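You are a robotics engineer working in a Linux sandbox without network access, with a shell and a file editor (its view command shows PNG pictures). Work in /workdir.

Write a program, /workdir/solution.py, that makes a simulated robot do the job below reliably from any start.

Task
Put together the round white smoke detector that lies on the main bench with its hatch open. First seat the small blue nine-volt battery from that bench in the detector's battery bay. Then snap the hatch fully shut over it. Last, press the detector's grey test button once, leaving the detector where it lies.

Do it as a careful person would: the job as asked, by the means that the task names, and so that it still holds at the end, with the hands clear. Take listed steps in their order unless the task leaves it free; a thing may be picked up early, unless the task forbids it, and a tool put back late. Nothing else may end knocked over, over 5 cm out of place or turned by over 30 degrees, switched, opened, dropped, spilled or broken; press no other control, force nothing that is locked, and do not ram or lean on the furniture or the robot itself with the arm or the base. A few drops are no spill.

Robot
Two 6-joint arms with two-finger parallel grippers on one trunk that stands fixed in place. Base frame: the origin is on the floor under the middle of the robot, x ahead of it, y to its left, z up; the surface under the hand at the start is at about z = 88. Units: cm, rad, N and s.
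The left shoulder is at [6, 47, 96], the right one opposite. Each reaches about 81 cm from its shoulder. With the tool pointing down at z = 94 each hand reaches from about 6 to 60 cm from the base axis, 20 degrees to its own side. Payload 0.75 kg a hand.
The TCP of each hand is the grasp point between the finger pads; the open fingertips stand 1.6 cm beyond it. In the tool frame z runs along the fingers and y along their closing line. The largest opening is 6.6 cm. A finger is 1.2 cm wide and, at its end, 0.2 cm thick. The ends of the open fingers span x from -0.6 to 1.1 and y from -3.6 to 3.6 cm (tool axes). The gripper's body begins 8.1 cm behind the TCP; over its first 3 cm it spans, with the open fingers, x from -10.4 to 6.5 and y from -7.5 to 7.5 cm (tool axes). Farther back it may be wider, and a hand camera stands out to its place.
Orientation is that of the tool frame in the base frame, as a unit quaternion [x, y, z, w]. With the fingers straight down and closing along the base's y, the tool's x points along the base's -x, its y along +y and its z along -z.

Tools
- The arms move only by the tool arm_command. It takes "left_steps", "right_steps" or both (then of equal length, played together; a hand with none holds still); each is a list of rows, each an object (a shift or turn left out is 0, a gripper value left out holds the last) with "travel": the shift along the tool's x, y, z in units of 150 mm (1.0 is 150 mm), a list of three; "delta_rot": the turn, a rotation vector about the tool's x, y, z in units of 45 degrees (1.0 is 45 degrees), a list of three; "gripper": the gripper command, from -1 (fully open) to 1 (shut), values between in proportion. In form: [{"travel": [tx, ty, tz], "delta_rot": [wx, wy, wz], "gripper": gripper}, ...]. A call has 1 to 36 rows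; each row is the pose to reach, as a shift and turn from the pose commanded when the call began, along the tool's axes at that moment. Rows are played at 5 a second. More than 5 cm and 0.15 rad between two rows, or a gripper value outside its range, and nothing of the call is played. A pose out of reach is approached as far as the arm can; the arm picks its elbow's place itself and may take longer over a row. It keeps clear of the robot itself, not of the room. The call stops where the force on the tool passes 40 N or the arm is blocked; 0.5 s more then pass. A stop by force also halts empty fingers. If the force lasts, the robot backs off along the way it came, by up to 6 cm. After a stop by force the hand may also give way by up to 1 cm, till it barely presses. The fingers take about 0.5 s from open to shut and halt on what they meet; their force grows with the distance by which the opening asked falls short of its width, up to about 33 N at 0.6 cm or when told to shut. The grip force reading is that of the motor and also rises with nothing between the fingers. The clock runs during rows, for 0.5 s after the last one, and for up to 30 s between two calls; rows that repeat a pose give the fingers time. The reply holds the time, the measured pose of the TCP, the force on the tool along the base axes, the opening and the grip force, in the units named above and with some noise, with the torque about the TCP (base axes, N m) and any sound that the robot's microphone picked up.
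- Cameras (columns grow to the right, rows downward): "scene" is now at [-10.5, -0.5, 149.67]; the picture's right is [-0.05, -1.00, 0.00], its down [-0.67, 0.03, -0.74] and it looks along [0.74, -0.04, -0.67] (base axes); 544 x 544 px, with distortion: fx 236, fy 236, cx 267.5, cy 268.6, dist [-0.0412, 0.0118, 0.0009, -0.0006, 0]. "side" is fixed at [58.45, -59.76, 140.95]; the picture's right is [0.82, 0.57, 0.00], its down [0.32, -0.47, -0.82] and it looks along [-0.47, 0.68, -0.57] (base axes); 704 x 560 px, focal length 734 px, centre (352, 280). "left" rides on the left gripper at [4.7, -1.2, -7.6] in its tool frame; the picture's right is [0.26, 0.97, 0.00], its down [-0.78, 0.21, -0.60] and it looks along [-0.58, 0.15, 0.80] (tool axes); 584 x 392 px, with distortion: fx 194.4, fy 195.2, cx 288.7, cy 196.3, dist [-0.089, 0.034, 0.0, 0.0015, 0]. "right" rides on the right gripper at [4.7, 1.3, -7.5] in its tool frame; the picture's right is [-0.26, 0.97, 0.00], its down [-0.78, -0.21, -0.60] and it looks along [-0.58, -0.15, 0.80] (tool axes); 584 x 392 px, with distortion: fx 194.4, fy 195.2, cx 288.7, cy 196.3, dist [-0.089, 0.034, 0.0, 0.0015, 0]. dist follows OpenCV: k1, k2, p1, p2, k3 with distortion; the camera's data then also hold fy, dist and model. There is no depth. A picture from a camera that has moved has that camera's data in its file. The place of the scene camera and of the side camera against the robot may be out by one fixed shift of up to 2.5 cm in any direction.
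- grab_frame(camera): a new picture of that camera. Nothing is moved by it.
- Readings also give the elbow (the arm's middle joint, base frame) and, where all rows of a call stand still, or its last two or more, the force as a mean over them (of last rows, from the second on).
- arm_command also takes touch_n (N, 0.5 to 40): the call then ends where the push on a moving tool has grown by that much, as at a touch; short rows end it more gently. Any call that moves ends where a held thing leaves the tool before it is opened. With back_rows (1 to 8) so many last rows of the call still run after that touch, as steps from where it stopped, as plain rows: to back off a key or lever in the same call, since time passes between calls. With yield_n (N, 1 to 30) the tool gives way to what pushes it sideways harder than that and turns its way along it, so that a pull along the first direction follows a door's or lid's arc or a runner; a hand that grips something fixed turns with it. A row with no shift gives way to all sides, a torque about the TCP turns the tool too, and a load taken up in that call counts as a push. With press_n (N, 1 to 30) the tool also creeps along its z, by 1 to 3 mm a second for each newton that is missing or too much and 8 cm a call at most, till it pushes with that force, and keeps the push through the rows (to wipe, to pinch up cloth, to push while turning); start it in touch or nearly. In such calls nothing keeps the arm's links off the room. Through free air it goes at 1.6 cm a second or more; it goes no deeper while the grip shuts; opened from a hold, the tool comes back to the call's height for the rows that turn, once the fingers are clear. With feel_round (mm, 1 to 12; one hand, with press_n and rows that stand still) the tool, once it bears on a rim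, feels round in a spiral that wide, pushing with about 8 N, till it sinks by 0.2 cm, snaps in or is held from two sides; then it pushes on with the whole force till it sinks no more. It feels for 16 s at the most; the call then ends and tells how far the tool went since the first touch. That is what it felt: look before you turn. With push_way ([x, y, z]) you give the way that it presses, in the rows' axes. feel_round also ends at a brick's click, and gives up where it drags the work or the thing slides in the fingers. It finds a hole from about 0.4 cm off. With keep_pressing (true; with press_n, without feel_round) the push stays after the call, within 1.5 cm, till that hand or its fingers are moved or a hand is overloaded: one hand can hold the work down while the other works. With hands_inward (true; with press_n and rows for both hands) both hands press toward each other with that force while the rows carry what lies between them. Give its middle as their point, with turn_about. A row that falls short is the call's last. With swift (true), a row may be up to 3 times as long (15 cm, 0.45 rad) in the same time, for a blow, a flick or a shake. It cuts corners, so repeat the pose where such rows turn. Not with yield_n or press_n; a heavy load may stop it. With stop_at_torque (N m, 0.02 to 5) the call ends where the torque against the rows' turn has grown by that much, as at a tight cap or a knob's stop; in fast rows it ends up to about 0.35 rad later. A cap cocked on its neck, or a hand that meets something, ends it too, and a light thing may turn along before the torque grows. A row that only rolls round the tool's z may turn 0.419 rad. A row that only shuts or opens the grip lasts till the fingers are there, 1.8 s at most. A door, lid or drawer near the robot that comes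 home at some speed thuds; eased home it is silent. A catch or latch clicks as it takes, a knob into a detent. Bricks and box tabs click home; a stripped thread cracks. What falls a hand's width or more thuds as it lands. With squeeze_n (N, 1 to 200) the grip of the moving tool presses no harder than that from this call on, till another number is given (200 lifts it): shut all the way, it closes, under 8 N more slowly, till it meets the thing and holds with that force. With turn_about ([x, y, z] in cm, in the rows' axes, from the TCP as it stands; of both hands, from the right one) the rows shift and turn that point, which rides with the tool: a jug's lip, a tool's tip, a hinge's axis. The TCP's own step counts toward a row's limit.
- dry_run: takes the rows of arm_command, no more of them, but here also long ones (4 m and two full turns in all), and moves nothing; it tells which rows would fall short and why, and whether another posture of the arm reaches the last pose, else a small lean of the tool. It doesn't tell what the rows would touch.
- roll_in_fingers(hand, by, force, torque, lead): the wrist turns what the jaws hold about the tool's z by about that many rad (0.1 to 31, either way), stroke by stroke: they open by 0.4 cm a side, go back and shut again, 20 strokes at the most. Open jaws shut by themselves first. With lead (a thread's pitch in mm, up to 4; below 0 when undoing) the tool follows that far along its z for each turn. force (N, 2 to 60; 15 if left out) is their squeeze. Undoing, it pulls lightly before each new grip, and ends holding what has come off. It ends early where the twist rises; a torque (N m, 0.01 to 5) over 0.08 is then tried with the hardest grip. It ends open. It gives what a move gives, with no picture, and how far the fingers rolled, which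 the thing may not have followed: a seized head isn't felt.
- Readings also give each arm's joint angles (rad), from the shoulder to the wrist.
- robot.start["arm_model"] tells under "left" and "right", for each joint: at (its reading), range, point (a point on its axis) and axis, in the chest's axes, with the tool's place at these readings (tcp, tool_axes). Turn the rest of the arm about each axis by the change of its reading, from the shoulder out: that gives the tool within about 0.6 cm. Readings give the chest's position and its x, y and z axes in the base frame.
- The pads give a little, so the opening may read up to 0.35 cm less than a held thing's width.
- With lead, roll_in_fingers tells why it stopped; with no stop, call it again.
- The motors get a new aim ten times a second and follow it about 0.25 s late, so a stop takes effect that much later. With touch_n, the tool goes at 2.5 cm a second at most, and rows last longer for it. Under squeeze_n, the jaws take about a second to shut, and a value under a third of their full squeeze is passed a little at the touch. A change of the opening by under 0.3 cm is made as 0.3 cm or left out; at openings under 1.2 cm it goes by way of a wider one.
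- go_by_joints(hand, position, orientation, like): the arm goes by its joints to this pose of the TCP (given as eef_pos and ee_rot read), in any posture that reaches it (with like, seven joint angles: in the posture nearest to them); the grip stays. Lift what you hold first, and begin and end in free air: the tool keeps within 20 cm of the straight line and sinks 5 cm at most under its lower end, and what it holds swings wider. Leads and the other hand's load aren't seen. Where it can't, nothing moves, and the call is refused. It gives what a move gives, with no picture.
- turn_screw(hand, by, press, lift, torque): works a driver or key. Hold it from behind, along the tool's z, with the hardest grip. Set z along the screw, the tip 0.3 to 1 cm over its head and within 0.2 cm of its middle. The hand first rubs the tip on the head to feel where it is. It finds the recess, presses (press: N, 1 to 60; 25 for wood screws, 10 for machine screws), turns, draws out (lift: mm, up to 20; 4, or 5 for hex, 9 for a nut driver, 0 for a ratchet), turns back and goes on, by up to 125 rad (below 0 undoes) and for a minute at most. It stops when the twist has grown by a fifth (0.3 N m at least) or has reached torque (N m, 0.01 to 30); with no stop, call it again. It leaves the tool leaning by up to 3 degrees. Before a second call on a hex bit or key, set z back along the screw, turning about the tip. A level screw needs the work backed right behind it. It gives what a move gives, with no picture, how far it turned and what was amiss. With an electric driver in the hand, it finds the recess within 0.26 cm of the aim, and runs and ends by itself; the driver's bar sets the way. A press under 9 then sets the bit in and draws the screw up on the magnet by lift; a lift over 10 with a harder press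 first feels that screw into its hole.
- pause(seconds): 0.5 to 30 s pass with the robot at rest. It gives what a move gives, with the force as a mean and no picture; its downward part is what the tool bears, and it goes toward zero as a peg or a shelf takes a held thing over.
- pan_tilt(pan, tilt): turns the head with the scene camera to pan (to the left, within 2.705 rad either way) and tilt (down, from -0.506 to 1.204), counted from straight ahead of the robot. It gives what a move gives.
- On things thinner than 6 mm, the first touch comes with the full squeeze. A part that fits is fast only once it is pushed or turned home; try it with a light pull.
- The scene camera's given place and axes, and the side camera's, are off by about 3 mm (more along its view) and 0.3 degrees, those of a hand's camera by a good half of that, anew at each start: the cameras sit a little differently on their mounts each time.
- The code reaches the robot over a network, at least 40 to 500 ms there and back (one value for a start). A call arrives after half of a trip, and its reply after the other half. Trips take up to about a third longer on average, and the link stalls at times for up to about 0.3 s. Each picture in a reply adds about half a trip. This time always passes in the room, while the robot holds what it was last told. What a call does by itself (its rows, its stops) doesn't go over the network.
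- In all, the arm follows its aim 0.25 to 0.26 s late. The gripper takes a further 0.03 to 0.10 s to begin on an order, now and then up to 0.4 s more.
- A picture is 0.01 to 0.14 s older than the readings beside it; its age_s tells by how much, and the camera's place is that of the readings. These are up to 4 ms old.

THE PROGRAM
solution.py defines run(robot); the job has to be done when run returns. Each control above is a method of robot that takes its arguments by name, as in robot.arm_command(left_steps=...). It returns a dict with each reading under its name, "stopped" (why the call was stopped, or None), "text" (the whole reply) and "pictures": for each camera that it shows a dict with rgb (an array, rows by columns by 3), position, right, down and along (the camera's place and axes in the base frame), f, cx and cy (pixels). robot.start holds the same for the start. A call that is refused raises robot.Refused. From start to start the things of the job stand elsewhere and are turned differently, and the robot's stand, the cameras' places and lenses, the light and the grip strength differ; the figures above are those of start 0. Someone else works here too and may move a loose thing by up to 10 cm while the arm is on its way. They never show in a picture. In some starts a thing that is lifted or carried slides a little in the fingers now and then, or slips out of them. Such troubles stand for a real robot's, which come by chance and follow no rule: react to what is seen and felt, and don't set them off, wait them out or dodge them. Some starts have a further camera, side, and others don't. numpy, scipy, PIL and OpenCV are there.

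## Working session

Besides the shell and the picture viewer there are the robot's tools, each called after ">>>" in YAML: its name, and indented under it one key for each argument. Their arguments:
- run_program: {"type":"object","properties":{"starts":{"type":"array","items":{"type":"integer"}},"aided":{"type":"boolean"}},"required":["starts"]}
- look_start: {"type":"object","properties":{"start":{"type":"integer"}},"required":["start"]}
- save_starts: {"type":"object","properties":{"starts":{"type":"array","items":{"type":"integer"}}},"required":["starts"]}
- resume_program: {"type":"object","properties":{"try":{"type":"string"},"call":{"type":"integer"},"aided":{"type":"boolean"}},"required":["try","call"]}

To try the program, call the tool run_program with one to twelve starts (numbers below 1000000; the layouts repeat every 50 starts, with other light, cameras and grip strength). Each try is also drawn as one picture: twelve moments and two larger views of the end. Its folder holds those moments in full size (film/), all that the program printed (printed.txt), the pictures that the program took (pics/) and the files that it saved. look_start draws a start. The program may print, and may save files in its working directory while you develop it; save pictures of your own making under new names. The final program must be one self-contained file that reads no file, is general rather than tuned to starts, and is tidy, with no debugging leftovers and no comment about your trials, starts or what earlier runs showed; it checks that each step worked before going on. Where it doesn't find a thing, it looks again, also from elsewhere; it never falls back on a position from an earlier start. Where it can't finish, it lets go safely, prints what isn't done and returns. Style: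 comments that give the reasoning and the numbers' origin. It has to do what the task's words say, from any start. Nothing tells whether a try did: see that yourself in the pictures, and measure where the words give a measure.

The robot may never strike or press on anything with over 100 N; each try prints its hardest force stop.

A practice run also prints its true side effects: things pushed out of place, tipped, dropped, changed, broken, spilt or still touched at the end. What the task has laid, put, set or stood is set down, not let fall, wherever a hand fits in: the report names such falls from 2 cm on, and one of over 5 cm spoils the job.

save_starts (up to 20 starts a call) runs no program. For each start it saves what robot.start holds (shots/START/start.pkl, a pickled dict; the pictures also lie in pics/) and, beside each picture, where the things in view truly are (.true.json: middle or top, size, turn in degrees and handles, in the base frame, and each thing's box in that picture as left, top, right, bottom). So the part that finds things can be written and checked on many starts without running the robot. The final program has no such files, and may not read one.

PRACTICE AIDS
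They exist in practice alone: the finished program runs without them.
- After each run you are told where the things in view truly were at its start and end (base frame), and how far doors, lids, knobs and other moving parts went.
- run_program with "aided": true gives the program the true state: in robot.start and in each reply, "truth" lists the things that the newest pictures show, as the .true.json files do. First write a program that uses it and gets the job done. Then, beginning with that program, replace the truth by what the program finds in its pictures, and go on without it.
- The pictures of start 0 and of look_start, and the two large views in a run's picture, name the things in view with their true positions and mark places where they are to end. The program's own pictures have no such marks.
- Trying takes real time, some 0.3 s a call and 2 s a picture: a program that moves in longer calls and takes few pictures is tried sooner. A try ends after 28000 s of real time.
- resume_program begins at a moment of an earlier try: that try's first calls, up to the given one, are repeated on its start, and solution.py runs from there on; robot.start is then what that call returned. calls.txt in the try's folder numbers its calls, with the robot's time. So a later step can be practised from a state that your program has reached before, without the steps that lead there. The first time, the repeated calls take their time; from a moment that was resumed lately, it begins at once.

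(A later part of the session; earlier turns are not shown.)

```bash
cd /workdir; cat dev/wrap.py dev/build.sh dev/lib.py dev/show.py dev/sheet.py
```

```text
# ======================= dev wrapper =======================
import pickle, traceback, time as _time
np.set_printoptions(precision=2, suppress=True, linewidth=200)
class Logged:
    def __init__(s, robot):
        s.r=robot; s.start=robot.start; s.Refused=robot.Refused; s.log=[]; s.tag=''; s.truth={}; s.notes={}
    def __getattr__(s,name):
        def f(**k):
            rep=getattr(s.r,name)(**k); s.log.append((name,s.tag,k,rep))
            s.truth.update({x['name']:x for x in rep.get('truth',[])})
            extra={a:b for a,b in rep.items() if not a.startswith(('left_','right_','chest','head')) and a not in ('text','clock','truth','pictures','taken') and 'joints allow' not in a and b}
            if extra: print('   #%d'%len(s.log),extra)
            return rep
        return f
    def save(s):
        pickle.dump((s.start,s.log),open('log.pkl','wb')); pickle.dump(s.notes,open('notes.pkl','wb'))
def _p(T): return '-' if T is None else '%s y%.0f l%.0f'%(T[:3,3],np.degrees(yaw_of(T)),lean_of(T))
def _trace(name):
    f=getattr(Job,name)
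    def g(self,*a,**k):
        rb=self.link.robot; old=rb.tag
        if name not in ('look','see_detector','see_hatch'): rb.tag=name; print('>>',name,'#%d t=%.0f'%(len(rb.log),self.link.reading['clock']))
        out='raised'
        try:
            out=f(self,*a,**k); return out
        finally:
            rb.tag=old
            if name=='plan' and out!='raised':
                G=out[1][0]; print('   plan',out[0].name,'yaw %.0f tilt %.0f'%(np.degrees(yaw_of(G)),np.degrees(np.arcsin(G[2,0]))),_p(out[2]))
            if name in ('look','inspect_detector','locate_battery','see_hatch') or (name=='see_detector' and old in ('push_home','sweep_hatch','press_button')):
                tr=rb.truth; t=''
                b,d=tr.get('nine-volt battery'),tr.get('smoke detector')
                if b and d:
                    t='TRUE bat %s y%.0f l%.0f det %s y%.0f h%.0f'%(np.array(b['centre']),b['yaw'],b['tilt'],np.array(d['centre'][:2]),d['yaw'],tr['battery hatch']['now'])
                    t+=' rel %s'%apply(inv(flat(*d['centre'][:2],88,np.radians(d['yaw']))),b['centre'])
                rel=None if self.battery is None else inv(self.detector)@self.battery
                print('   #%d %s %s=%s gap %.2f| bat %s | det %s | rel %s | %s'%(len(rb.log),self.hand and self.hand.name[0],name,out if not isinstance(out,View) else 'ok',self.hand.gap() if self.hand else 0,_p(self.battery),_p(self.detector),_p(rel),t))
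                rb.notes[len(rb.log)-1]=dict(battery=self.battery,detector=self.detector,angle=self.shape.angle,held=self.held,mount=self.hand and self.hand.mount)
    setattr(Job,name,g)
for _n in 'look see_detector inspect_detector locate_battery plan pick insert set_down let_go push_home sweep_hatch see_hatch shut_hatch press_button survey'.split():
    if hasattr(Job,_n): _trace(_n)
_run=run
_lines=[]; _print=print
def print(*a,**k):
    t=' '.join(map(str,a))
    if t.startswith(('Trying','Not ','Done','The ')) or ('{' in t and '#' in t[:6]): _lines.append(t[:110])
    _print(*a,**k)
def run(robot):
    rb=Logged(robot)
    try: _run(rb)
    except Exception: traceback.print_exc(file=__import__('sys').stdout)
    finally:
        print(' '*2500+'\n'+'\n'.join(_lines))
        print('END calls',len(rb.log),'pictures',sum(n=='grab_frame' for n,*_ in rb.log),'clock',[r['clock'] for *_,r in rb.log if 'clock' in r][-1:],'cpu %.0f'%_time.process_time()); rb.save()
#!/bin/bash
cd /workdir; if [ "$1" = final ]; then cat src/*.py > solution.py; else cat src/*.py dev/wrap.py $1 > solution.py; fi; python3 -c "import solution"; wc -l solution.py
import glob,pickle,json,sys,time
for _f in sorted(glob.glob('/workdir/src/*.py')): exec(compile(open(_f).read(),_f,'exec'))
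np.set_printoptions(precision=2,suppress=True,linewidth=220)
def load(run):
    if not isinstance(run,str): run=glob.glob('/workdir/runs/%03d_*'%run)[0]
    return pickle.load(open(f'{run}/log.pkl','rb'))
def shot(i): return pickle.load(open(f'/workdir/shots/{i}/start.pkl','rb'))
def truth(rep): return {x['name']:x for x in rep['truth']}
def shot_truth(i):
    out={}
    for f in glob.glob(f'/workdir/shots/{i}/pics/*.true.json'):
        d=json.load(open(f))
        for x in (d if isinstance(d,list) else d.get('things',d)): out[x['name']]=x
    return out
def toolpose(r,h): return pose(r[h+'_eef_pos'],Rot.from_quat(r[h+'_ee_rot']).as_rotvec())
def frames(run,cams=('left','right')):
    st,log=load(run); rd=st; tr=truth(st) if 'truth' in st else {}
    for i,(n,tag,k,rep) in enumerate(log):
        if 'clock' in rep: rd=rep
        if 'truth' in rep: tr={**tr,**truth(rep)}
        for c,p in rep['pictures'].items():
            if c in cams: yield i,tag,c,p,rd,tr
def overlay(rgb,view,items,zoom=3,crop=None,size=None):
    """items: (T, marks)"""
    pts=np.vstack([view.pixels(apply(T,m[:,:3])) for T,m in items if len(m)] or [np.array([[290,190.]])])
    if crop is None:
        lo,hi=pts.min(0),pts.max(0); c=(lo+hi)/2; h=max(hi-lo)/2+12; crop=(c[0],c[1],h)
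    cx,cy,h=crop; size=size or int(2*h*zoom); z=size/(2*h)
    M=np.array([[z,0,-(cx-h)*z],[0,z,-(cy-h)*z]])
    im=cv2.warpAffine(rgb,M,(size,size),flags=cv2.INTER_CUBIC)
    for T,m in items:
        if not len(m): continue
        n,f,cl=view.match(T,m,1.5); at=view.pixels(apply(T,m[:,:3]))
        for a,c_ in zip(at,cl):
            p=np.round((M@np.r_[a,1])*16).astype(int)
            cv2.circle(im,tuple(p),20,(0,200,0) if c_>.4 else (255,0,0),-1,cv2.LINE_AA,4)
    return im
def label(im,t):
    im=np.ascontiguousarray(im).copy(); cv2.putText(im,t,(4,14),0,0.45,(255,0,255),1); return im
def sheet(ims,cols,out='/workdir/dev/a.png',w=None):
    w=w or ims[0].shape[1]; h=int(round(ims[0].shape[0]*w/ims[0].shape[1]))
    ims=[cv2.resize(i,(w,h),interpolation=cv2.INTER_AREA if i.shape[1]>w else cv2.INTER_CUBIC) for i in ims]
    while len(ims)%cols: ims.append(np.zeros_like(ims[0]))
    cv2.imwrite(out,np.vstack([np.hstack(ims[i:i+cols]) for i in range(0,len(ims),cols)])[:,:,::-1])
def rect(rgb,view,T,z,x0,x1,y0,y1,s):
    X,Y=np.meshgrid(np.arange(x0,x1,1/s),np.arange(y1,y0,-1/s))
    uv=view.pixels(apply(T,np.stack([X,Y,np.full_like(X,z)],-1))).astype(np.float32)
    return cv2.remap(rgb,uv,None,cv2.INTER_CUBIC)
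_mounts={}
def mount(run,h):
    if (run,h) not in _mounts:
        best=(0,None)
        for i,tag,c,p,rd,tr in list(frames(run,(h,)))[:12]:
            if rd[h+'_finger_gap']<4.4: continue
            M=inv(toolpose(rd,h))@camera_pose(p); v=View(p,M); sh=lambda e: finger_edges(rd[h+'_finger_gap'])
            T=v.fit(sh,np.eye(4),[.3,.3,.3,.2,.2,.2],(14,8,4,2,2)); sc=v.score(sh,T)
            if sc>best[0]: best=(sc,inv(T)@M)
        _mounts[run,h]=best[1]
    return _mounts[run,h]
def handview(run,h,p,rd,mrun=None):
    Tt=toolpose(rd,h)
    return View(p,Tt@mount(mrun or run,h),[s.moved(Tt) for s in finger_solids(rd[h+'_finger_gap'])])
def bat_truth(tr):
    b=tr['nine-volt battery']; return flat(*b['centre'],np.radians(b['yaw']))
def det_truth(tr):
    b=tr['smoke detector']; return flat(*b['centre'][:2],88,np.radians(b['yaw']))
def rundir(r,s): return '/workdir/runs/%03d_start%d'%(r,s)
def noted(d):
    """yield i, tag, hand, picture, view, note, truth for each noted picture"""
    notes=pickle.load(open(d+'/notes.pkl','rb'))
    mounts={}
    fr=list(frames(d))
    for i,tag,c,p,rd,tr in fr:
        if i in notes and notes[i]['mount'] is not None: mounts[c]=notes[i]['mount']
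    last=None
    for i,tag,c,p,rd,tr in fr:
        if i<2 or c not in mounts: continue
        T=toolpose(rd,c); v=View(p,T@mounts[c]).behind(finger_solids(rd[c+'_finger_gap']),T); v.tool=T; v.gap=rd[c+'_finger_gap']
        yield i,tag,c,p,v,notes.get(i),tr
exec(open('/workdir/dev/lib.py').read())
r,s=int(sys.argv[1]),int(sys.argv[2]); want=[int(x)-1 for x in sys.argv[3].split(',')]; what=sys.argv[4] if len(sys.argv)>4 else 'db'
ims=[]
for i,tag,c,p,v,n,tr in noted(rundir(r,s)):
    if i not in want: continue
    if n is None or what=='raw':
        ims.append(label(cv2.resize(p['rgb'][:, 96:488],(560,560)),f'#{i+1} {tag}')); continue
    sh=Detector(n['angle']); items=[]
    if 'd' in what:
        vv=v.behind([BATTERY_BOX],n['battery']) if n['battery'] is not None else v
        items.append((n['detector'],vv.visible(sh.edges,n['detector'])))
    if 'b' in what and n['battery'] is not None:
        items.append((n['battery'],v.behind(sh.solids,n['detector']).visible(battery_edges,n['battery'])))
    ims.append(label(overlay(p['rgb'],v,items,size=560),f'#{i+1} {tag}'))
sheet(ims,min(3,len(ims)))
import sys, pickle, numpy as np, cv2
def load(run):
    return pickle.load(open(f'{run}/log.pkl','rb'))
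def sheet(ims,cols,out,w=None):
    w=w or ims[0].shape[1]; h=int(round(ims[0].shape[0]*w/ims[0].shape[1]))
    ims=[cv2.resize(i,(w,h),interpolation=cv2.INTER_AREA if i.shape[1]>w else cv2.INTER_CUBIC) for i in ims]
    while len(ims)%cols: ims.append(np.zeros_like(ims[0]))
    cv2.imwrite(out,np.vstack([np.hstack(ims[i:i+cols]) for i in range(0,len(ims),cols)])[:,:,::-1])
def label(im,t):
    im=np.ascontiguousarray(im).copy(); cv2.putText(im,t,(4,14),0,0.45,(255,0,0),1); return im
if __name__=='__main__':
    run,cam,cols=sys.argv[1],sys.argv[2],int(sys.argv[3])
    st,log=load(run)
    ims=[label(rep['pictures'][cam]['rgb'],f'{i} {tag}') for i,(n,tag,k,rep) in enumerate(log) if cam in rep['pictures']]
    if len(sys.argv)>5: ims=eval('ims['+sys.argv[5]+']')
    sheet(ims,cols,'dev/a.png',int(sys.argv[4]) if len(sys.argv)>4 else None)
```

```bash
cd /workdir; for s in 1 10; do echo "=== $s"; grep -v see_detector runs/014_start$s/printed.txt | sed 's/  */ /g' | cut -c1-230 | head -120; done
```

```text
=== 1
>> survey #4 t=5
>> inspect_detector #6 t=6
 #8 r inspect_detector=ok gap 6.61| bat - | det [44.91 0.62 88.02] y-94 l3 | rel - | TRUE bat [ 40.6 -30.7 88.8] y88 l0 det [45. 0.] y-90 h105 rel [30.7 -4.4 0.8]
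>> locate_battery #8 t=9
 #10 r locate_battery=None gap 6.61| bat [ 40.88 -30.7 88.08] y84 l2 | det [44.91 0.62 88.02] y-94 l3 | rel [31.48 -2.03 1.5 ] y177 l4 | TRUE bat [ 40.6 -30.7 88.8] y88 l0 det [45. 0.] y-90 h105 rel [30.7 -4.4 0.8]
>> plan #10 t=14
 plan right yaw 90 tilt 25 -
>> pick #10 t=14
 #12 r look=False gap 6.61| bat [ 40.9 -30.58 88.42] y84 l1 | det [44.93 0.74 88.35] y-94 l3 | rel [31.48 -2.03 1.5 ] y177 l2 | TRUE bat [ 40.6 -30.7 88.8] y88 l0 det [45. 0.] y-90 h105 rel [30.7 -4.4 0.8]
 #14 r look=raised gap 6.61| bat [ 40.9 -30.58 88.42] y84 l1 | det [44.93 0.74 88.35] y-94 l3 | rel [31.48 -2.03 1.5 ] y177 l2 | TRUE bat [ 39.9 -40.1 88.8] y86 l0 det [45. 0.] y-90 h105 rel [40.1 -5.1 0.8]
Trying again: the battery is not in sight.
>> let_go #14 t=18
>> locate_battery #15 t=20
 #18 r locate_battery=None gap 6.61| bat [ 39.39 -40.43 87.9 ] y82 l3 | det [44.93 0.74 88.35] y-94 l3 | rel [41.41 -2.92 1.44] y176 l4 | TRUE bat [ 39.9 -40.1 88.8] y86 l0 det [45. 0.] y-90 h105 rel [40.1 -5.1 0.8]
>> plan #18 t=23
 plan right yaw 90 tilt 33 -
>> pick #18 t=23
 #20 r look=False gap 6.61| bat [ 40.2 -40.39 88.2 ] y82 l3 | det [45.75 0.78 88.65] y-94 l3 | rel [41.41 -2.92 1.44] y176 l3 | TRUE bat [ 39.9 -40.1 88.8] y86 l0 det [45. 0.] y-90 h105 rel [40.1 -5.1 0.8]
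 #22 r look=False gap 6.61| bat [ 39.92 -40.01 88.31] y82 l2 | det [45.47 1.15 88.77] y-94 l3 | rel [41.41 -2.92 1.44] y176 l4 | TRUE bat [ 39.9 -40.1 88.8] y86 l0 det [45. 0.] y-90 h105 rel [40.1 -5.1 0.8]
 #24 r look=False gap 6.61| bat [ 39.86 -39.95 88.39] y82 l2 | det [45.41 1.21 88.85] y-94 l3 | rel [41.41 -2.92 1.44] y176 l4 | TRUE bat [ 39.9 -40.1 88.8] y86 l0 det [45. 0.] y-90 h105 rel [40.1 -5.1 0.8]
 #27 r look=False gap 4.79| bat [ 39.7 -40.19 90.88] y82 l2 | det [45.41 1.21 88.85] y-94 l3 | rel [41.54 -3.01 3.95] y176 l4 | TRUE bat [ 39.8 -40.3 91.3] y86 l0 det [45. 0.] y-90 h105 rel [40.3 -5.2 3.3]
>> insert #27 t=33
 #30 r look=False gap 4.79| bat [36.04 1.24 91.94] y-93 l2 | det [45.41 1.21 88.85] y-94 l3 | rel [ 0.42 -9.29 3.3 ] y0 l1 | TRUE bat [36.5 0.8 92.3] y-91 l2 det [45. 0.] y-90 h105 rel [-0.8 -8.5 4.3]
 #32 r look=False gap 4.79| bat [43.24 0.98 93.76] y-93 l4 | det [45.41 1.21 88.85] y-94 l3 | rel [ 0.15 -2.05 4.96] y1 l1 | TRUE bat [43.6 0.5 93.9] y-91 l1 det [45. 0.] y-90 h105 rel [-0.5 -1.4 5.9]
 #34 r look=False gap 4.79| bat [43.4 0.5 93.8] y-94 l3 | det [45.41 1.21 88.85] y-94 l3 | rel [ 0.61 -1.86 5.02] y-0 l0 | TRUE bat [43.7 0. 94. ] y-91 l2 det [45. 0.] y-90 h105 rel [-0. -1.3 6. ]
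 #36 r look=False gap 4.79| bat [43.34 0.92 94.12] y-93 l3 | det [45.41 1.21 88.85] y-94 l3 | rel [ 0.19 -1.94 5.32] y0 l0 | TRUE bat [43.7 0.4 94.3] y-91 l2 det [45. 0.] y-90 h105 rel [-0.4 -1.3 6.3]
 #38 r look=False gap 4.79| bat [43.21 0.6 93.11] y-93 l2 | det [45.41 1.21 88.85] y-94 l3 | rel [ 0.55 -2.07 4.33] y0 l1 | TRUE bat [43.5 0.1 93.3] y-91 l3 det [45. 0.] y-90 h105 rel [-0.1 -1.5 5.3]
 #40 r look=False gap 4.79| bat [43.25 0.66 93.62] y-94 l2 | det [45.41 1.21 88.85] y-94 l3 | rel [ 0.48 -2.03 4.84] y-0 l0 | TRUE bat [43.6 0.2 93.8] y-92 l3 det [45. 0.] y-90 h105 rel [-0.2 -1.4 5.8]
 #42 r look=False gap 4.79| bat [43.34 0.73 93.65] y-94 l3 | det [45.41 1.21 88.85] y-94 l3 | rel [ 0.39 -1.94 4.86] y-0 l0 | TRUE bat [43.6 0.3 93.8] y-92 l2 det [45. 0.] y-90 h105 rel [-0.3 -1.4 5.8]
 #44 r look=False gap 4.79| bat [43.28 0.65 93.51] y-94 l2 | det [45.41 1.21 88.85] y-94 l3 | rel [ 0.49 -2. 4.72] y0 l0 | TRUE bat [43.6 0.2 93.7] y-91 l2 det [45. 0.] y-90 h105 rel [-0.2 -1.4 5.7]
 #46 r look=False gap 4.79| bat [43.2 0.56 93.53] y-94 l2 | det [45.41 1.21 88.85] y-94 l3 | rel [ 0.58 -2.07 4.75] y0 l1 | TRUE bat [43.5 0.1 93.7] y-91 l3 det [45. 0.] y-90 h105 rel [-0.1 -1.5 5.7]
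 #48 r look=False gap 4.79| bat [43.31 1. 94.16] y-94 l3 | det [45.41 1.21 88.85] y-94 l3 | rel [ 0.1 -1.98 5.36] y-0 l1 | TRUE bat [43.6 0.5 94.3] y-92 l2 det [45. 0.] y-90 h105 rel [-0.5 -1.4 6.3]
 #50 r look=False gap 4.79| bat [43.21 0.57 93.2 ] y-94 l2 | det [45.41 1.21 88.85] y-94 l3 | rel [ 0.58 -2.06 4.42] y0 l1 | TRUE bat [43.5 0.1 93.4] y-91 l4 det [45. 0.] y-90 h105 rel [-0.1 -1.5 5.4]
Trying again: the battery would not go into the bay.
>> let_go #50 t=59
 #52 r look=False gap 4.79| bat [43.14 0.41 94.08] y-94 l1 | det [45.41 1.21 88.85] y-94 l3 | rel [ 0.71 -2.1 5.31] y0 l2 | TRUE bat [43.4 -0.1 94.3] y-91 l5 det [45. 0.] y-90 h105 rel [ 0.1 -1.6 6.3]
>> set_down #52 t=61
 #54 r look=False gap 4.75| bat [36.22 -7.56 92.06] y-94 l8 | det [45.41 1.21 88.85] y-94 l3 | rel [ 9.18 -8.55 3.8 ] y-0 l9 | TRUE bat [36.7 -8.1 92.4] y-92 l8 det [45. 0.] y-90 h105 rel [ 8.1 -8.3 4.4]
 #58 r look=False gap 6.54| bat [36.2 -7.27 88.49] y-94 l6 | det [45.4 1.28 88.08] y-94 l3 | rel [ 9.09 -8.63 0.99] y-0 l4 | TRUE bat [36.7 -8. 88.8] y-92 l0 det [45. 0.] y-90 h105 rel [ 8. -8.3 0.8]
>> locate_battery #59 t=71
 #64 r locate_battery=None gap 6.54| bat [37.07 -6.58 88.12] y-96 l1 | det [45.75 0.91 88.09] y-93 l5 | rel [ 7.87 -8.27 1.07] y-4 l5 | TRUE bat [36.7 -8. 88.8] y-92 l0 det [45. 0.] y-90 h105 rel [ 8. -8.3 0.8]
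>> plan #64 t=78
 plan right yaw 90 tilt 33 -
>> pick #64 t=78
 #66 r look=True gap 6.54| bat [36.32 -6.59 89.07] y-95 l5 | det [45. 1.06 88.32] y-92 l4 | rel [ 7.91 -8.36 1.39] y-3 l5 | TRUE bat [36.7 -8. 88.8] y-92 l0 det [45. 0.] y-90 h105 rel [ 8. -8.3 0.8]
 #68 r look=True gap 6.54| bat [36.18 -7.25 88.63] y-95 l5 | det [44.88 0.35 88.11] y-93 l4 | rel [ 7.93 -8.32 1.18] y-2 l3 | TRUE bat [36.7 -8. 88.8] y-92 l0 det [45. 0.] y-90 h105 rel [ 8. -8.3 0.8]
 #70 r look=False gap 6.54| bat [36.18 -7.49 88.59] y-95 l5 | det [44.88 0.1 88.08] y-93 l4 | rel [ 7.93 -8.32 1.18] y-2 l1 | TRUE bat [36.7 -8. 88.8] y-92 l0 det [45. 0.] y-90 h105 rel [ 8. -8.3 0.8]
 #74 r look=True gap 4.79| bat [36.23 -7.65 91.51] y-94 l4 | det [44.85 0.29 88.21] y-93 l4 | rel [ 8.1 -8.21 3.91] y-2 l1 | TRUE bat [36.7 -8.1 91.7] y-92 l0 det [45. 0.] y-90 h105 rel [ 8.1 -8.3 3.7]
>> insert #74 t=91
 #76 r look=False gap 4.79| bat [35.34 -0.02 91.54] y-93 l4 | det [44.85 0.29 88.21] y-93 l4 | rel [ 0.53 -9.46 3.45] y-0 l0 | TRUE bat [35.8 -0.5 91.8] y-91 l1 det [45. 0.] y-90 h105 rel [ 0.5 -9.2 3.8]
 #78 r look=True gap 4.79| bat [42.78 -0.21 93.2 ] y-93 l3 | det [44.68 0.69 87.86] y-92 l4 | rel [ 0.64 -1.81 5.41] y-0 l1 | TRUE bat [43.1 -0.7 93.4] y-91 l1 det [45. 0.] y-90 h105 rel [ 0.7 -1.9 5.4]
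 #80 r look=True gap 4.79| bat [42.68 0.08 92.78] y-92 l4 | det [44.65 0.7 87.88] y-92 l4 | rel [ 0.38 -1.89 4.96] y-0 l1 | TRUE bat [43. -0.4 92.9] y-90 l1 det [45. 0.] y-90 h105 rel [ 0.4 -2. 4.9]
 #82 r look=True gap 4.79| bat [42.46 -0.04 91.97] y-92 l5 | det [44.64 0.6 87.86] y-92 l3 | rel [ 0.48 -2.1 4.17] y1 l3 | TRUE bat [42.9 -0.5 92. ] y-90 l1 det [45. 0.] y-90 h105 rel [ 0.5 -2.1 4. ]
 #85 r look=True gap 5.40| bat [42.56 0.77 90.61] y-92 l2 | det [44.7 0.79 87.9 ] y-92 l4 | rel [-0.06 -2.1 2.74] y0 l2 | TRUE bat [42.8 -0.4 91. ] y-90 l26 det [45. 0.1] y-90 h105 rel [ 0.5 -2.2 3. ]
>> push_home #85 t=103
 #91 r look=True gap 6.61| bat [42.69 1. 90.38] y-93 l3 | det [44.89 0.95 87.92] y-93 l3 | rel [-0.06 -2.17 2.49] y-0 l0 | TRUE bat [43. 0.3 90. ] y-90 l0 det [45.2 0.3] y-90 h105 rel [-0. -2.2 2. ]
>> push_home #91 t=111
 #97 r look=True gap 6.57| bat [43.02 1.28 90.38] y-93 l5 | det [45.35 1.24 87.95] y-94 l5 | rel [-0.06 -2.2 2.55] y0 l0 | TRUE bat [43.2 0.6 90. ] y-90 l0 det [45.4 0.6] y-90 h105 rel [-0. -2.2 2. ]
>> push_home #97 t=119
 #103 r look=True gap 6.61| bat [43.49 1.72 90.44] y-93 l6 | det [45.61 1.72 87.93] y-93 l4 | rel [-0.05 -2.1 2.53] y-0 l4 | TRUE bat [43.7 1. 90. ] y-90 l0 det [45.9 1. ] y-90 h105 rel [-0. -2.2 2. ]
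>> push_home #103 t=128
 #109 r look=True gap 6.57| bat [43.79 2.12 90.31] y-93 l6 | det [45.99 2.1 87.91] y-93 l4 | rel [-0.08 -2.14 2.46] y-0 l2 | TRUE bat [44. 1.4 90. ] y-90 l0 det [46.2 1.4] y-90 h105 rel [-0. -2.2 2. ]
>> push_home #109 t=136
 #115 r look=True gap 6.61| bat [44.47 2.65 89.95] y-92 l4 | det [46.59 2.57 87.92] y-93 l3 | rel [-0.06 -2.06 2.09] y1 l3 | TRUE bat [44.5 1.9 90. ] y-90 l0 det [46.7 1.9] y-90 h105 rel [-0. -2.2 2. ]
>> shut_hatch #115 t=150
>> sweep_hatch #115 t=150
 #124 r see_hatch=5.0 gap 6.61| bat [44.47 2.65 89.95] y-92 l4 | det [46.37 2.91 87.99] y-92 l4 | rel [ 0.24 -1.98 1.88] y0 l2 | TRUE bat [44.4 2.1 90. ] y-89 l0 det [46.6 2.1] y-89 h4 rel [-0.04 -2.2 2. ]
 #128 r see_hatch=5.0 gap 6.61| bat [44.47 2.65 89.95] y-92 l4 | det [46.45 3.26 88.07] y-92 l4 | rel [ 0.57 -2.04 1.84] y-0 l2 | TRUE bat [44.6 2.4 90. ] y-89 l0 det [46.7 2.5] y-89 h4 rel [ 0.06 -2.1 2. ]
 #129 {'heard': 'click'}
 #132 r see_hatch=0.0 gap 6.61| bat [44.47 2.65 89.95] y-92 l4 | det [46.75 3.94 88.11] y-91 l4 | rel [ 1.24 -2.32 1.82] y-1 l2 | TRUE bat [44.9 3.1 90. ] y-89 l0 det [47. 3.1] y-89 h-0 rel [-0.04 -2.1 2. ]
>> press_button #132 t=196
 #135 {'heard': 'click'}
 
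Trying again: the battery is not in sight.
Trying again: the battery would not go into the bay.
 #129 {'heard': 'click'}
 #135 {'heard': 'click'}
END calls 139 pictures 52 clock [214.8] cpu 13
=== 10
>> survey #4 t=5
>> inspect_detector #6 t=7
 #8 l inspect_detector=ok gap 6.59| bat - | det [39.86 0.05 87.6 ] y-91 l0 | rel - | TRUE bat [ 38.6 -11.6 88.8] y-110 l0 det [40. 0.] y-90 h105 rel [11.6 -1.4 0.8]
>> locate_battery #8 t=10
>> survey #8 t=10
>> survey #11 t=15
>> survey #13 t=16
>> inspect_detector #15 t=18
 #17 l inspect_detector=ok gap 6.59| bat - | det [39.91 0.04 87.54] y-91 l0 | rel - | TRUE bat [ 38.6 -11.6 88.8] y-110 l0 det [40. 0.] y-90 h105 rel [11.6 -1.4 0.8]
 #21 l locate_battery=None gap 6.59| bat [ 38.6 -11.92 88.02] y-110 l1 | det [40.1 0.07 87.79] y-90 l0 | rel [11.99 -1.56 0.23] y-20 l1 | TRUE bat [ 38.6 -11.6 88.8] y-110 l0 det [40. 0.] y-90 h105 rel [11.6 -1.4 0.8]
>> plan #21 t=29
 plan right yaw 180 tilt 27 [30.48 -8.2 88.64] y-100 l0
>> inspect_detector #21 t=29
 #24 r inspect_detector=ok gap 6.59| bat [ 38.74 -12.63 88.11] y-110 l1 | det [40.25 -0.63 87.88] y-93 l1 | rel [12.05 -0.96 0.15] y-17 l1 | TRUE bat [ 38.6 -11.6 88.8] y-110 l0 det [40. 0.] y-90 h105 rel [11.6 -1.4 0.8]
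>> plan #24 t=39
 plan right yaw 90 tilt 25 -
>> pick #24 t=39
 #26 r look=raised gap 6.59| bat [ 38.74 -12.63 88.11] y-110 l1 | det [40.91 0.04 87.76] y-92 l2 | rel [12.71 -1.73 0.84] y-18 l2 | TRUE bat [ 38.6 -11.6 88.8] y-110 l0 det [40. 0.] y-90 h105 rel [11.6 -1.4 0.8]
Trying again: the battery is not in sight.
>> let_go #26 t=45
>> locate_battery #27 t=47
 #31 r locate_battery=None gap 6.59| bat [ 38.42 -11.33 87.7 ] y-114 l1 | det [40.82 0.49 87.05] y-93 l4 | rel [11.89 -1.72 1.27] y-21 l4 | TRUE bat [ 38.6 -11.6 88.8] y-110 l0 det [40. 0.] y-90 h105 rel [11.6 -1.4 0.8]
>> plan #31 t=53
 plan right yaw 90 tilt 25 -
>> pick #31 t=53
 #33 r look=raised gap 6.59| bat [ 38.42 -11.33 87.7 ] y-114 l1 | det [40.84 -0.01 87.77] y-92 l3 | rel [11.4 -2.04 0.37] y-22 l2 | TRUE bat [ 38.6 -11.6 88.8] y-110 l0 det [40. 0.] y-90 h105 rel [11.6 -1.4 0.8]
Trying again: the battery is not in sight.
>> let_go #33 t=57
>> locate_battery #34 t=59
 #38 r locate_battery=None gap 6.59| bat [ 38.74 -11.33 87.55] y-113 l1 | det [40.97 0.1 87.66] y-91 l3 | rel [11.48 -1.92 0.43] y-21 l3 | TRUE bat [ 38.6 -11.6 88.8] y-110 l0 det [40. 0.] y-90 h105 rel [11.6 -1.4 0.8]
>> plan #38 t=64
 plan right yaw 90 tilt 25 -
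>> pick #38 t=64
 #40 r look=raised gap 6.59| bat [ 38.74 -11.33 87.55] y-113 l1 | det [40.85 -0.07 87.79] y-92 l2 | rel [11.34 -1.68 0.12] y-21 l2 | TRUE bat [ 38.6 -11.6 88.8] y-110 l0 det [40. 0.] y-90 h105 rel [11.6 -1.4 0.8]
Trying again: the battery is not in sight.
>> let_go #40 t=67
>> locate_battery #41 t=70
 #45 r locate_battery=None gap 6.59| bat [ 38.4 -11.38 87.78] y-113 l1 | det [40.72 0.4 87.07] y-93 l3 | rel [11.83 -1.73 1.29] y-21 l3 | TRUE bat [ 38.6 -11.6 88.8] y-110 l0 det [40. 0.] y-90 h105 rel [11.6 -1.4 0.8]
>> plan #45 t=75
 plan right yaw 90 tilt 25 -
>> pick #45 t=75
 #47 r look=True gap 6.59| bat [ 38.9 -11.79 89.44] y-113 l1 | det [40.86 0.01 87.73] y-92 l3 | rel [11.79 -1.5 2.16] y-21 l2 | TRUE bat [ 38.6 -11.6 88.8] y-110 l0 det [40. 0.] y-90 h105 rel [11.6 -1.4 0.8]
 #49 r look=True gap 6.59| bat [ 38.83 -11.71 89.02] y-112 l1 | det [40.62 0.04 87.73] y-92 l1 | rel [11.78 -1.41 1.47] y-21 l2 | TRUE bat [ 38.6 -11.6 88.8] y-110 l0 det [40. 0.] y-90 h105 rel [11.6 -1.4 0.8]
 #51 r look=False gap 6.59| bat [ 38.79 -11.68 88.91] y-112 l1 | det [40.59 0.07 87.62] y-92 l1 | rel [11.78 -1.41 1.47] y-21 l1 | TRUE bat [ 38.6 -11.6 88.8] y-110 l0 det [40. 0.] y-90 h105 rel [11.6 -1.4 0.8]
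 #55 r look=False gap 4.77| bat [ 38.73 -11.77 91.48] y-112 l0 | det [40.59 0.07 87.62] y-92 l1 | rel [11.84 -1.42 4.04] y-20 l1 | TRUE bat [ 38.5 -11.7 91.5] y-110 l0 det [40. 0.] y-90 h105 rel [11.7 -1.5 3.5]
>> insert #55 t=88
 #57 r look=True gap 4.77| bat [31.04 -0. 91.43] y-92 l2 | det [40.28 -0.45 88.05] y-92 l2 | rel [-0.18 -9.16 3.61] y0 l1 | TRUE bat [30.8 0.1 91.5] y-90 l1 det [40. 0.] y-90 h105 rel [-0.1 -9.2 3.5]
 #59 r look=True gap 4.77| bat [37.91 -0.94 92.59] y-92 l4 | det [40.25 -0.2 88.01] y-92 l1 | rel [ 0.8 -2.27 4.61] y-0 l3 | TRUE bat [37.7 -0.9 92.6] y-90 l1 det [40. 0.] y-90 h105 rel [ 0.9 -2.3 4.6]
 #61 r look=True gap 4.77| bat [38.23 -0.5 92.99] y-92 l2 | det [40.25 -0.23 88. ] y-92 l1 | rel [ 0.33 -1.94 5.02] y1 l2 | TRUE bat [38. -0.4 93. ] y-89 l2 det [40. 0.] y-90 h105 rel [ 0.4 -2. 5. ]
 #63 r look=raised gap 4.77| bat [38.09 -0.63 91.97] y-92 l1 | det [40.23 -0.2 88.01] y-92 l1 | rel [ 0.46 -2.08 3.98] y-0 l0 | TRUE bat [37.9 -0.5 92. ] y-90 l0 det [40. 0.] y-90 h105 rel [ 0.5 -2.1 4. ]
Trying again: the battery is not in sight.
>> let_go #63 t=98
 #65 r look=True gap 4.77| bat [38.14 -0.74 93.17] y-92 l1 | det [40.24 -0.21 87.97] y-92 l1 | rel [ 0.58 -2.01 5.23] y-0 l1 | TRUE bat [37.9 -0.6 93.2] y-90 l1 det [40. 0.] y-90 h105 rel [ 0.6 -2.1 5.2]
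>> set_down #65 t=101
 #67 r look=False gap 4.77| bat [30.73 6.73 91.43] y-92 l1 | det [40.24 -0.21 87.97] y-92 l1 | rel [-6.62 -9.7 3.56] y0 l1 | TRUE bat [30.5 6.9 91.4] y-89 l1 det [40. 0.] y-90 h105 rel [-6.9 -9.5 3.4]
 #71 r look=False gap 6.57| bat [30.42 6.49 88.82] y-93 l1 | det [40.25 -0.19 87.91] y-92 l1 | rel [ -6.33 -10.05 1.01] y-1 l1 | TRUE bat [30.2 6.6 88.8] y-90 l0 det [40. 0.] y-90 h105 rel [-6.6 -9.8 0.8]
>> locate_battery #72 t=111
 #75 r locate_battery=None gap 6.57| bat [30.51 6.51 88.93] y-93 l3 | det [40. -0.5 87.89] y-93 l0 | rel [-6.54 -9.81 1.09] y0 l3 | TRUE bat [30.2 6.6 88.8] y-90 l0 det [40. 0.] y-90 h105 rel [-6.6 -9.8 0.8]
>> plan #75 t=115
 plan right yaw 90 tilt 33 -
>> pick #75 t=115
 #77 r look=True gap 6.57| bat [30.62 6.55 89.22] y-94 l3 | det [40.23 -0.44 88.02] y-93 l2 | rel [-6.57 -9.89 1.44] y-1 l2 | TRUE bat [30.2 6.6 88.8] y-90 l0 det [40. 0.] y-90 h105 rel [-6.6 -9.8 0.8]
 #79 r look=False gap 6.57| bat [30.46 6.5 89.08] y-93 l4 | det [40.08 -0.49 87.89] y-93 l2 | rel [-6.57 -9.89 1.44] y-0 l3 | TRUE bat [30.2 6.6 88.8] y-90 l0 det [40. 0.] y-90 h105 rel [-6.6 -9.8 0.8]
 #81 r look=False gap 6.57| bat [30.43 6.51 88.99] y-93 l2 | det [40.05 -0.49 87.79] y-93 l2 | rel [-6.57 -9.89 1.44] y0 l1 | TRUE bat [30.2 6.6 88.8] y-90 l0 det [40. 0.] y-90 h105 rel [-6.6 -9.8 0.8]
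 #84 r look=False gap 4.75| bat [30.37 6.45 91.34] y-92 l0 | det [40.05 -0.49 87.79] y-93 l2 | rel [-6.52 -9.87 3.8 ] y0 l2 | TRUE bat [30.1 6.6 91.3] y-90 l0 det [40. 0.] y-90 h105 rel [-6.6 -9.9 3.3]
>> insert #84 t=127
 #86 r look=False gap 4.75| bat [30.46 -0.56 91.07] y-93 l2 | det [40.05 -0.49 87.79] y-93 l2 | rel [ 0.48 -9.47 3.57] y0 l1 | TRUE bat [30.2 -0.5 91. ] y-91 l2 det [40. 0.] y-90 h105 rel [ 0.5 -9.8 3. ]
 #88 r look=True gap 4.75| bat [37.86 -0.81 92.65] y-93 l3 | det [40.27 -0.15 88. ] y-92 l1 | rel [ 0.68 -2.29 4.71] y-1 l1 | TRUE bat [37.6 -0.7 92.5] y-91 l3 det [40. 0.] y-90 h105 rel [ 0.7 -2.4 4.5]
 #90 r look=True gap 4.75| bat [38.08 -0.56 93.07] y-92 l2 | det [40.29 -0.12 88.07] y-92 l1 | rel [ 0.45 -2.11 5.04] y0 l3 | TRUE bat [37.9 -0.5 93. ] y-90 l2 det [40. 0.] y-90 h105 rel [ 0.5 -2.1 5. ]
 #92 r look=True gap 4.75| bat [38.13 -0.57 92.39] y-92 l7 | det [40.31 -0.09 88.07] y-92 l2 | rel [ 0.48 -2.08 4.37] y-0 l9 | TRUE bat [38. -0.5 92.1] y-91 l5 det [40. 0.] y-90 h105 rel [ 0.5 -2. 4.1]
 #94 r look=True gap 4.75| bat [38.05 -0.46 92.67] y-93 l2 | det [40.4 0.02 88.07] y-91 l2 | rel [ 0.43 -2.23 4.66] y-1 l3 | TRUE bat [38. -0.4 92.3] y-90 l13 det [40.1 0. ] y-90 h105 rel [ 0.4 -2.1 4.3]
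 #96 r look=raised gap 4.75| bat [38.13 -0.58 92.8 ] y-92 l2 | det [40.39 0.05 88.14] y-92 l2 | rel [ 0.57 -2.17 4.71] y0 l0 | TRUE bat [38.1 -0.5 92.4] y-89 l14 det [40.1 0. ] y-90 h105 rel [ 0.5 -2. 4.4]
Trying again: the battery is not in sight.
>> let_go #96 t=141
 #98 r look=True gap 4.75| bat [38.54 -0.51 93.71] y-91 l14 | det [40.42 0.07 88.12] y-91 l2 | rel [ 0.47 -1.78 5.64] y1 l12 | TRUE bat [38.2 -0.5 93.6] y-89 l14 det [40.1 0.1] y-90 h105 rel [ 0.6 -1.9 5.6]
>> set_down #98 t=143
 #100 r look=False gap 4.75| bat [31.02 6.83 91.54] y-91 l0 | det [40.42 0.07 88.12] y-91 l2 | rel [-6.63 -9.51 3.38] y1 l2 | TRUE bat [30.8 7. 91.5] y-89 l0 det [40.1 0.1] y-90 h105 rel [-6.9 -9.3 3.5]
 #104 r look=False gap 6.59| bat [30.88 6.98 88.91] y-91 l0 | det [40.43 0.04 88.11] y-91 l2 | rel [-6.73 -9.7 0.77] y1 l2 | TRUE bat [30.6 7.1 88.8] y-88 l0 det [40.1 0.1] y-90 h105 rel [-7. -9.5 0.8]
>> locate_battery #105 t=154
 #108 r locate_battery=None gap 6.59| bat [30.88 6.98 88.75] y-91 l3 | det [40.02 -0.46 87.88] y-93 l0 | rel [-7.01 -9.47 0.9 ] y2 l2 | TRUE bat [30.6 7.1 88.8] y-88 l0 det [40.1 0.1] y-90 h105 rel [-7. -9.5 0.8]
>> plan #108 t=159
 plan right yaw 90 tilt 33 -
>> pick #108 t=159
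 #110 r look=True gap 6.59| bat [31.01 7.03 89.18] y-92 l3 | det [40.27 -0.39 87.99] y-93 l2 | rel [-6.98 -9.56 1.4 ] y1 l2 | TRUE bat [30.6 7.1 88.8] y-88 l0 det [40.1 0.1] y-90 h105 rel [-7. -9.5 0.8]
 #112 r look=False gap 6.59| bat [30.86 7.01 89.08] y-91 l3 | det [40.12 -0.41 87.89] y-93 l2 | rel [-6.98 -9.56 1.4 ] y2 l2 | TRUE bat [30.6 7.1 88.8] y-88 l0 det [40.1 0.1] y-90 h105 rel [-7. -9.5 0.8]
 #114 r look=False gap 6.59| bat [30.83 6.99 88.95] y-91 l2 | det [40.09 -0.43 87.76] y-93 l2 | rel [-6.98 -9.56 1.4 ] y2 l1 | TRUE bat [30.6 7.1 88.8] y-88 l0 det [40.1 0.1] y-90 h105 rel [-7. -9.5 0.8]
 #117 r look=False gap 4.77| bat [30.85 6.87 91.91] y-91 l1 | det [40.09 -0.43 87.76] y-93 l2 | rel [-6.9 -9.45 4.37] y2 l2 | TRUE bat [30.6 7. 91.9] y-88 l0 det [40.1 0.1] y-90 h105 rel [-6.9 -9.5 3.9]
>> insert #117 t=171
 #119 r look=False gap 4.77| bat [30.33 -0.38 91.4 ] y-92 l1 | det [40.09 -0.43 87.76] y-93 l2 | rel [ 0.38 -9.64 3.92] y0 l1 | TRUE bat [30.1 -0.3 91.3] y-91 l2 det [40.1 0.1] y-90 h105 rel [ 0.4 -10. 3.3]
 #121 r look=True gap 4.77| bat [37.97 -0.87 92.6 ] y-93 l2 | det [40.36 -0.09 88.05] y-92 l1 | rel [ 0.79 -2.28 4.6 ] y-1 l1 | TRUE bat [37.7 -0.8 92.5] y-91 l3 det [40.1 0.1] y-90 h105 rel [ 0.9 -2.4 4.5]
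 #123 r look=True gap 4.77| bat [38.22 -0.46 92.98] y-92 l7 | det [40.35 -0.08 88.09] y-92 l1 | rel [ 0.37 -2.05 4.93] y-0 l8 | TRUE bat [38.1 -0.4 92.8] y-90 l2 det [40.1 0.1] y-90 h105 rel [ 0.5 -2. 4.8]
 #125 r look=True gap 4.77| bat [38.42 -0.47 92.32] y-91 l10 | det [40.38 -0.01 88.11] y-92 l2 | rel [ 0.41 -1.88 4.26] y1 l9 | TRUE bat [38.1 -0.4 92.3] y-89 l10 det [40.1 0.1] y-90 h105 rel [ 0.5 -2. 4.3]
 #128 r look=True gap 5.38| bat [38.72 -0.45 90.65] y-95 l26 | det [40.4 0. 88.08] y-92 l1 | rel [ 0.44 -1.63 2.6 ] y-3 l27 | TRUE bat [38.2 -0.5 91.1] y-92 l27 det [40.1 0.1] y-90 h105 rel [ 0.6 -1.9 3.1]
>> push_home #128 t=184
 #134 r look=True gap 6.59| bat [38.67 0.05 90.49] y-92 l1 | det [40.47 -0.05 87.98] y-92 l1 | rel [-0.04 -1.77 2.54] y-0 l1 | TRUE bat [38.4 0.2 90. ] y-90 l0 det [40.2 0.2] y-90 h105 rel [-0. -1.8 2. ]
>> push_home #134 t=193
 #140 r look=True gap 6.59| bat [38.95 0.23 90.56] y-92 l3 | det [40.81 0.14 87.99] y-93 l2 | rel [-0.04 -1.77 2.64] y0 l2 | TRUE bat [38.6 0.4 90. ] y-90 l0 det [40.4 0.4] y-90 h105 rel [-0. -1.8 2. ]
>> push_home #140 t=202
 #146 r look=True gap 6.59| bat [39.24 0.84 90.31] y-92 l4 | det [41.2 0.71 88.04] y-92 l1 | rel [-0.09 -1.94 2.3 ] y0 l3 | TRUE bat [39. 1. 90.] y-90 l0 det [40.9 1. ] y-90 h105 rel [-0. -1.9 2. ]
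>> shut_hatch #146 t=210
>> sweep_hatch #146 t=210
 #151 {'heard': 'click'}
 #154 r see_hatch=13.0 gap 6.59| bat [39.24 0.84 90.31] y-92 l4 | det [40.77 0.79 87.69] y-92 l3 | rel [-0.02 -1.65 2.55] y0 l5 | TRUE bat [39. 1.2 90. ] y-90 l0 det [41. 1.1] y-90 h-0 rel [-0.1 -2. 2. ]
 #158 r see_hatch=102.0 gap 6.59| bat [39.24 0.84 90.31] y-92 l4 | det [40.77 0.79 87.69] y-92 l3 | rel [-0.02 -1.65 2.55] y0 l5 | TRUE bat [39.2 1.7 90. ] y-90 l0 det [41.2 1.7] y-90 h-0 rel [-0. -2. 2.]
>> sweep_hatch #158 t=242
 #163 {'stopped': 'stopped in row 23 (right hand): the force on the tool passed its limit at 40 N (the readings are from after the stop); the commanded pose is now the measured one', 'stops so far': '1, the hardest at 40 N', 'stop
 #164 {'stops so far': '1, the hardest at 40 N'}
 #165 {'stops so far': '1, the hardest at 40 N'}
 #166 r see_hatch=86.0 gap 6.57| bat [39.24 0.84 90.31] y-92 l4 | det [40.77 0.79 87.69] y-92 l3 | rel [-0.02 -1.65 2.55] y0 l5 | TRUE bat [39.6 2.4 90. ] y-91 l0 det [41.6 2.3] y-91 h-0 rel [-0.07 -2. 2. ]
>> sweep_hatch #166 t=264
 #167 {'stops so far': '1, the hardest at 40 N'}
 #168 {'stops so far': '1, the hardest at 40 N'}
 #170 {'stops so far': '1, the hardest at 40 N'}
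 #171 {'stopped': 'stopped in row 21 (right hand): the force on the tool passed its limit at 40 N (the readings are from after the stop); the commanded pose is now the measured one', 'stops so far': '2, the hardest at 40 N', 'stop
 #172 {'stops so far': '2, the hardest at 40 N'}
 #173 {'stops so far': '2, the hardest at 40 N'}
 #174 r see_hatch=105.0 gap 6.57| bat [39.24 0.84 90.31] y-92 l4 | det [40.77 0.79 87.69] y-92 l3 | rel [-0.02 -1.65 2.55] y0 l5 | TRUE bat [39.9 2.9 90. ] y-91 l0 det [41.9 2.8] y-91 h-0 rel [-0.07 -2. 2. ]
Traceback (most recent call last):
 File "solution.py", line 1320, in run
 try: _run(rb)
```

```bash
cd /workdir; python3 dev/show.py 14 10 "26,47,63,96,134,154" raw; cp dev/a.png dev/b.png; python3 dev/show.py 14 1 "30,32,38,78,85,91" raw
```

```text
(no output)
```

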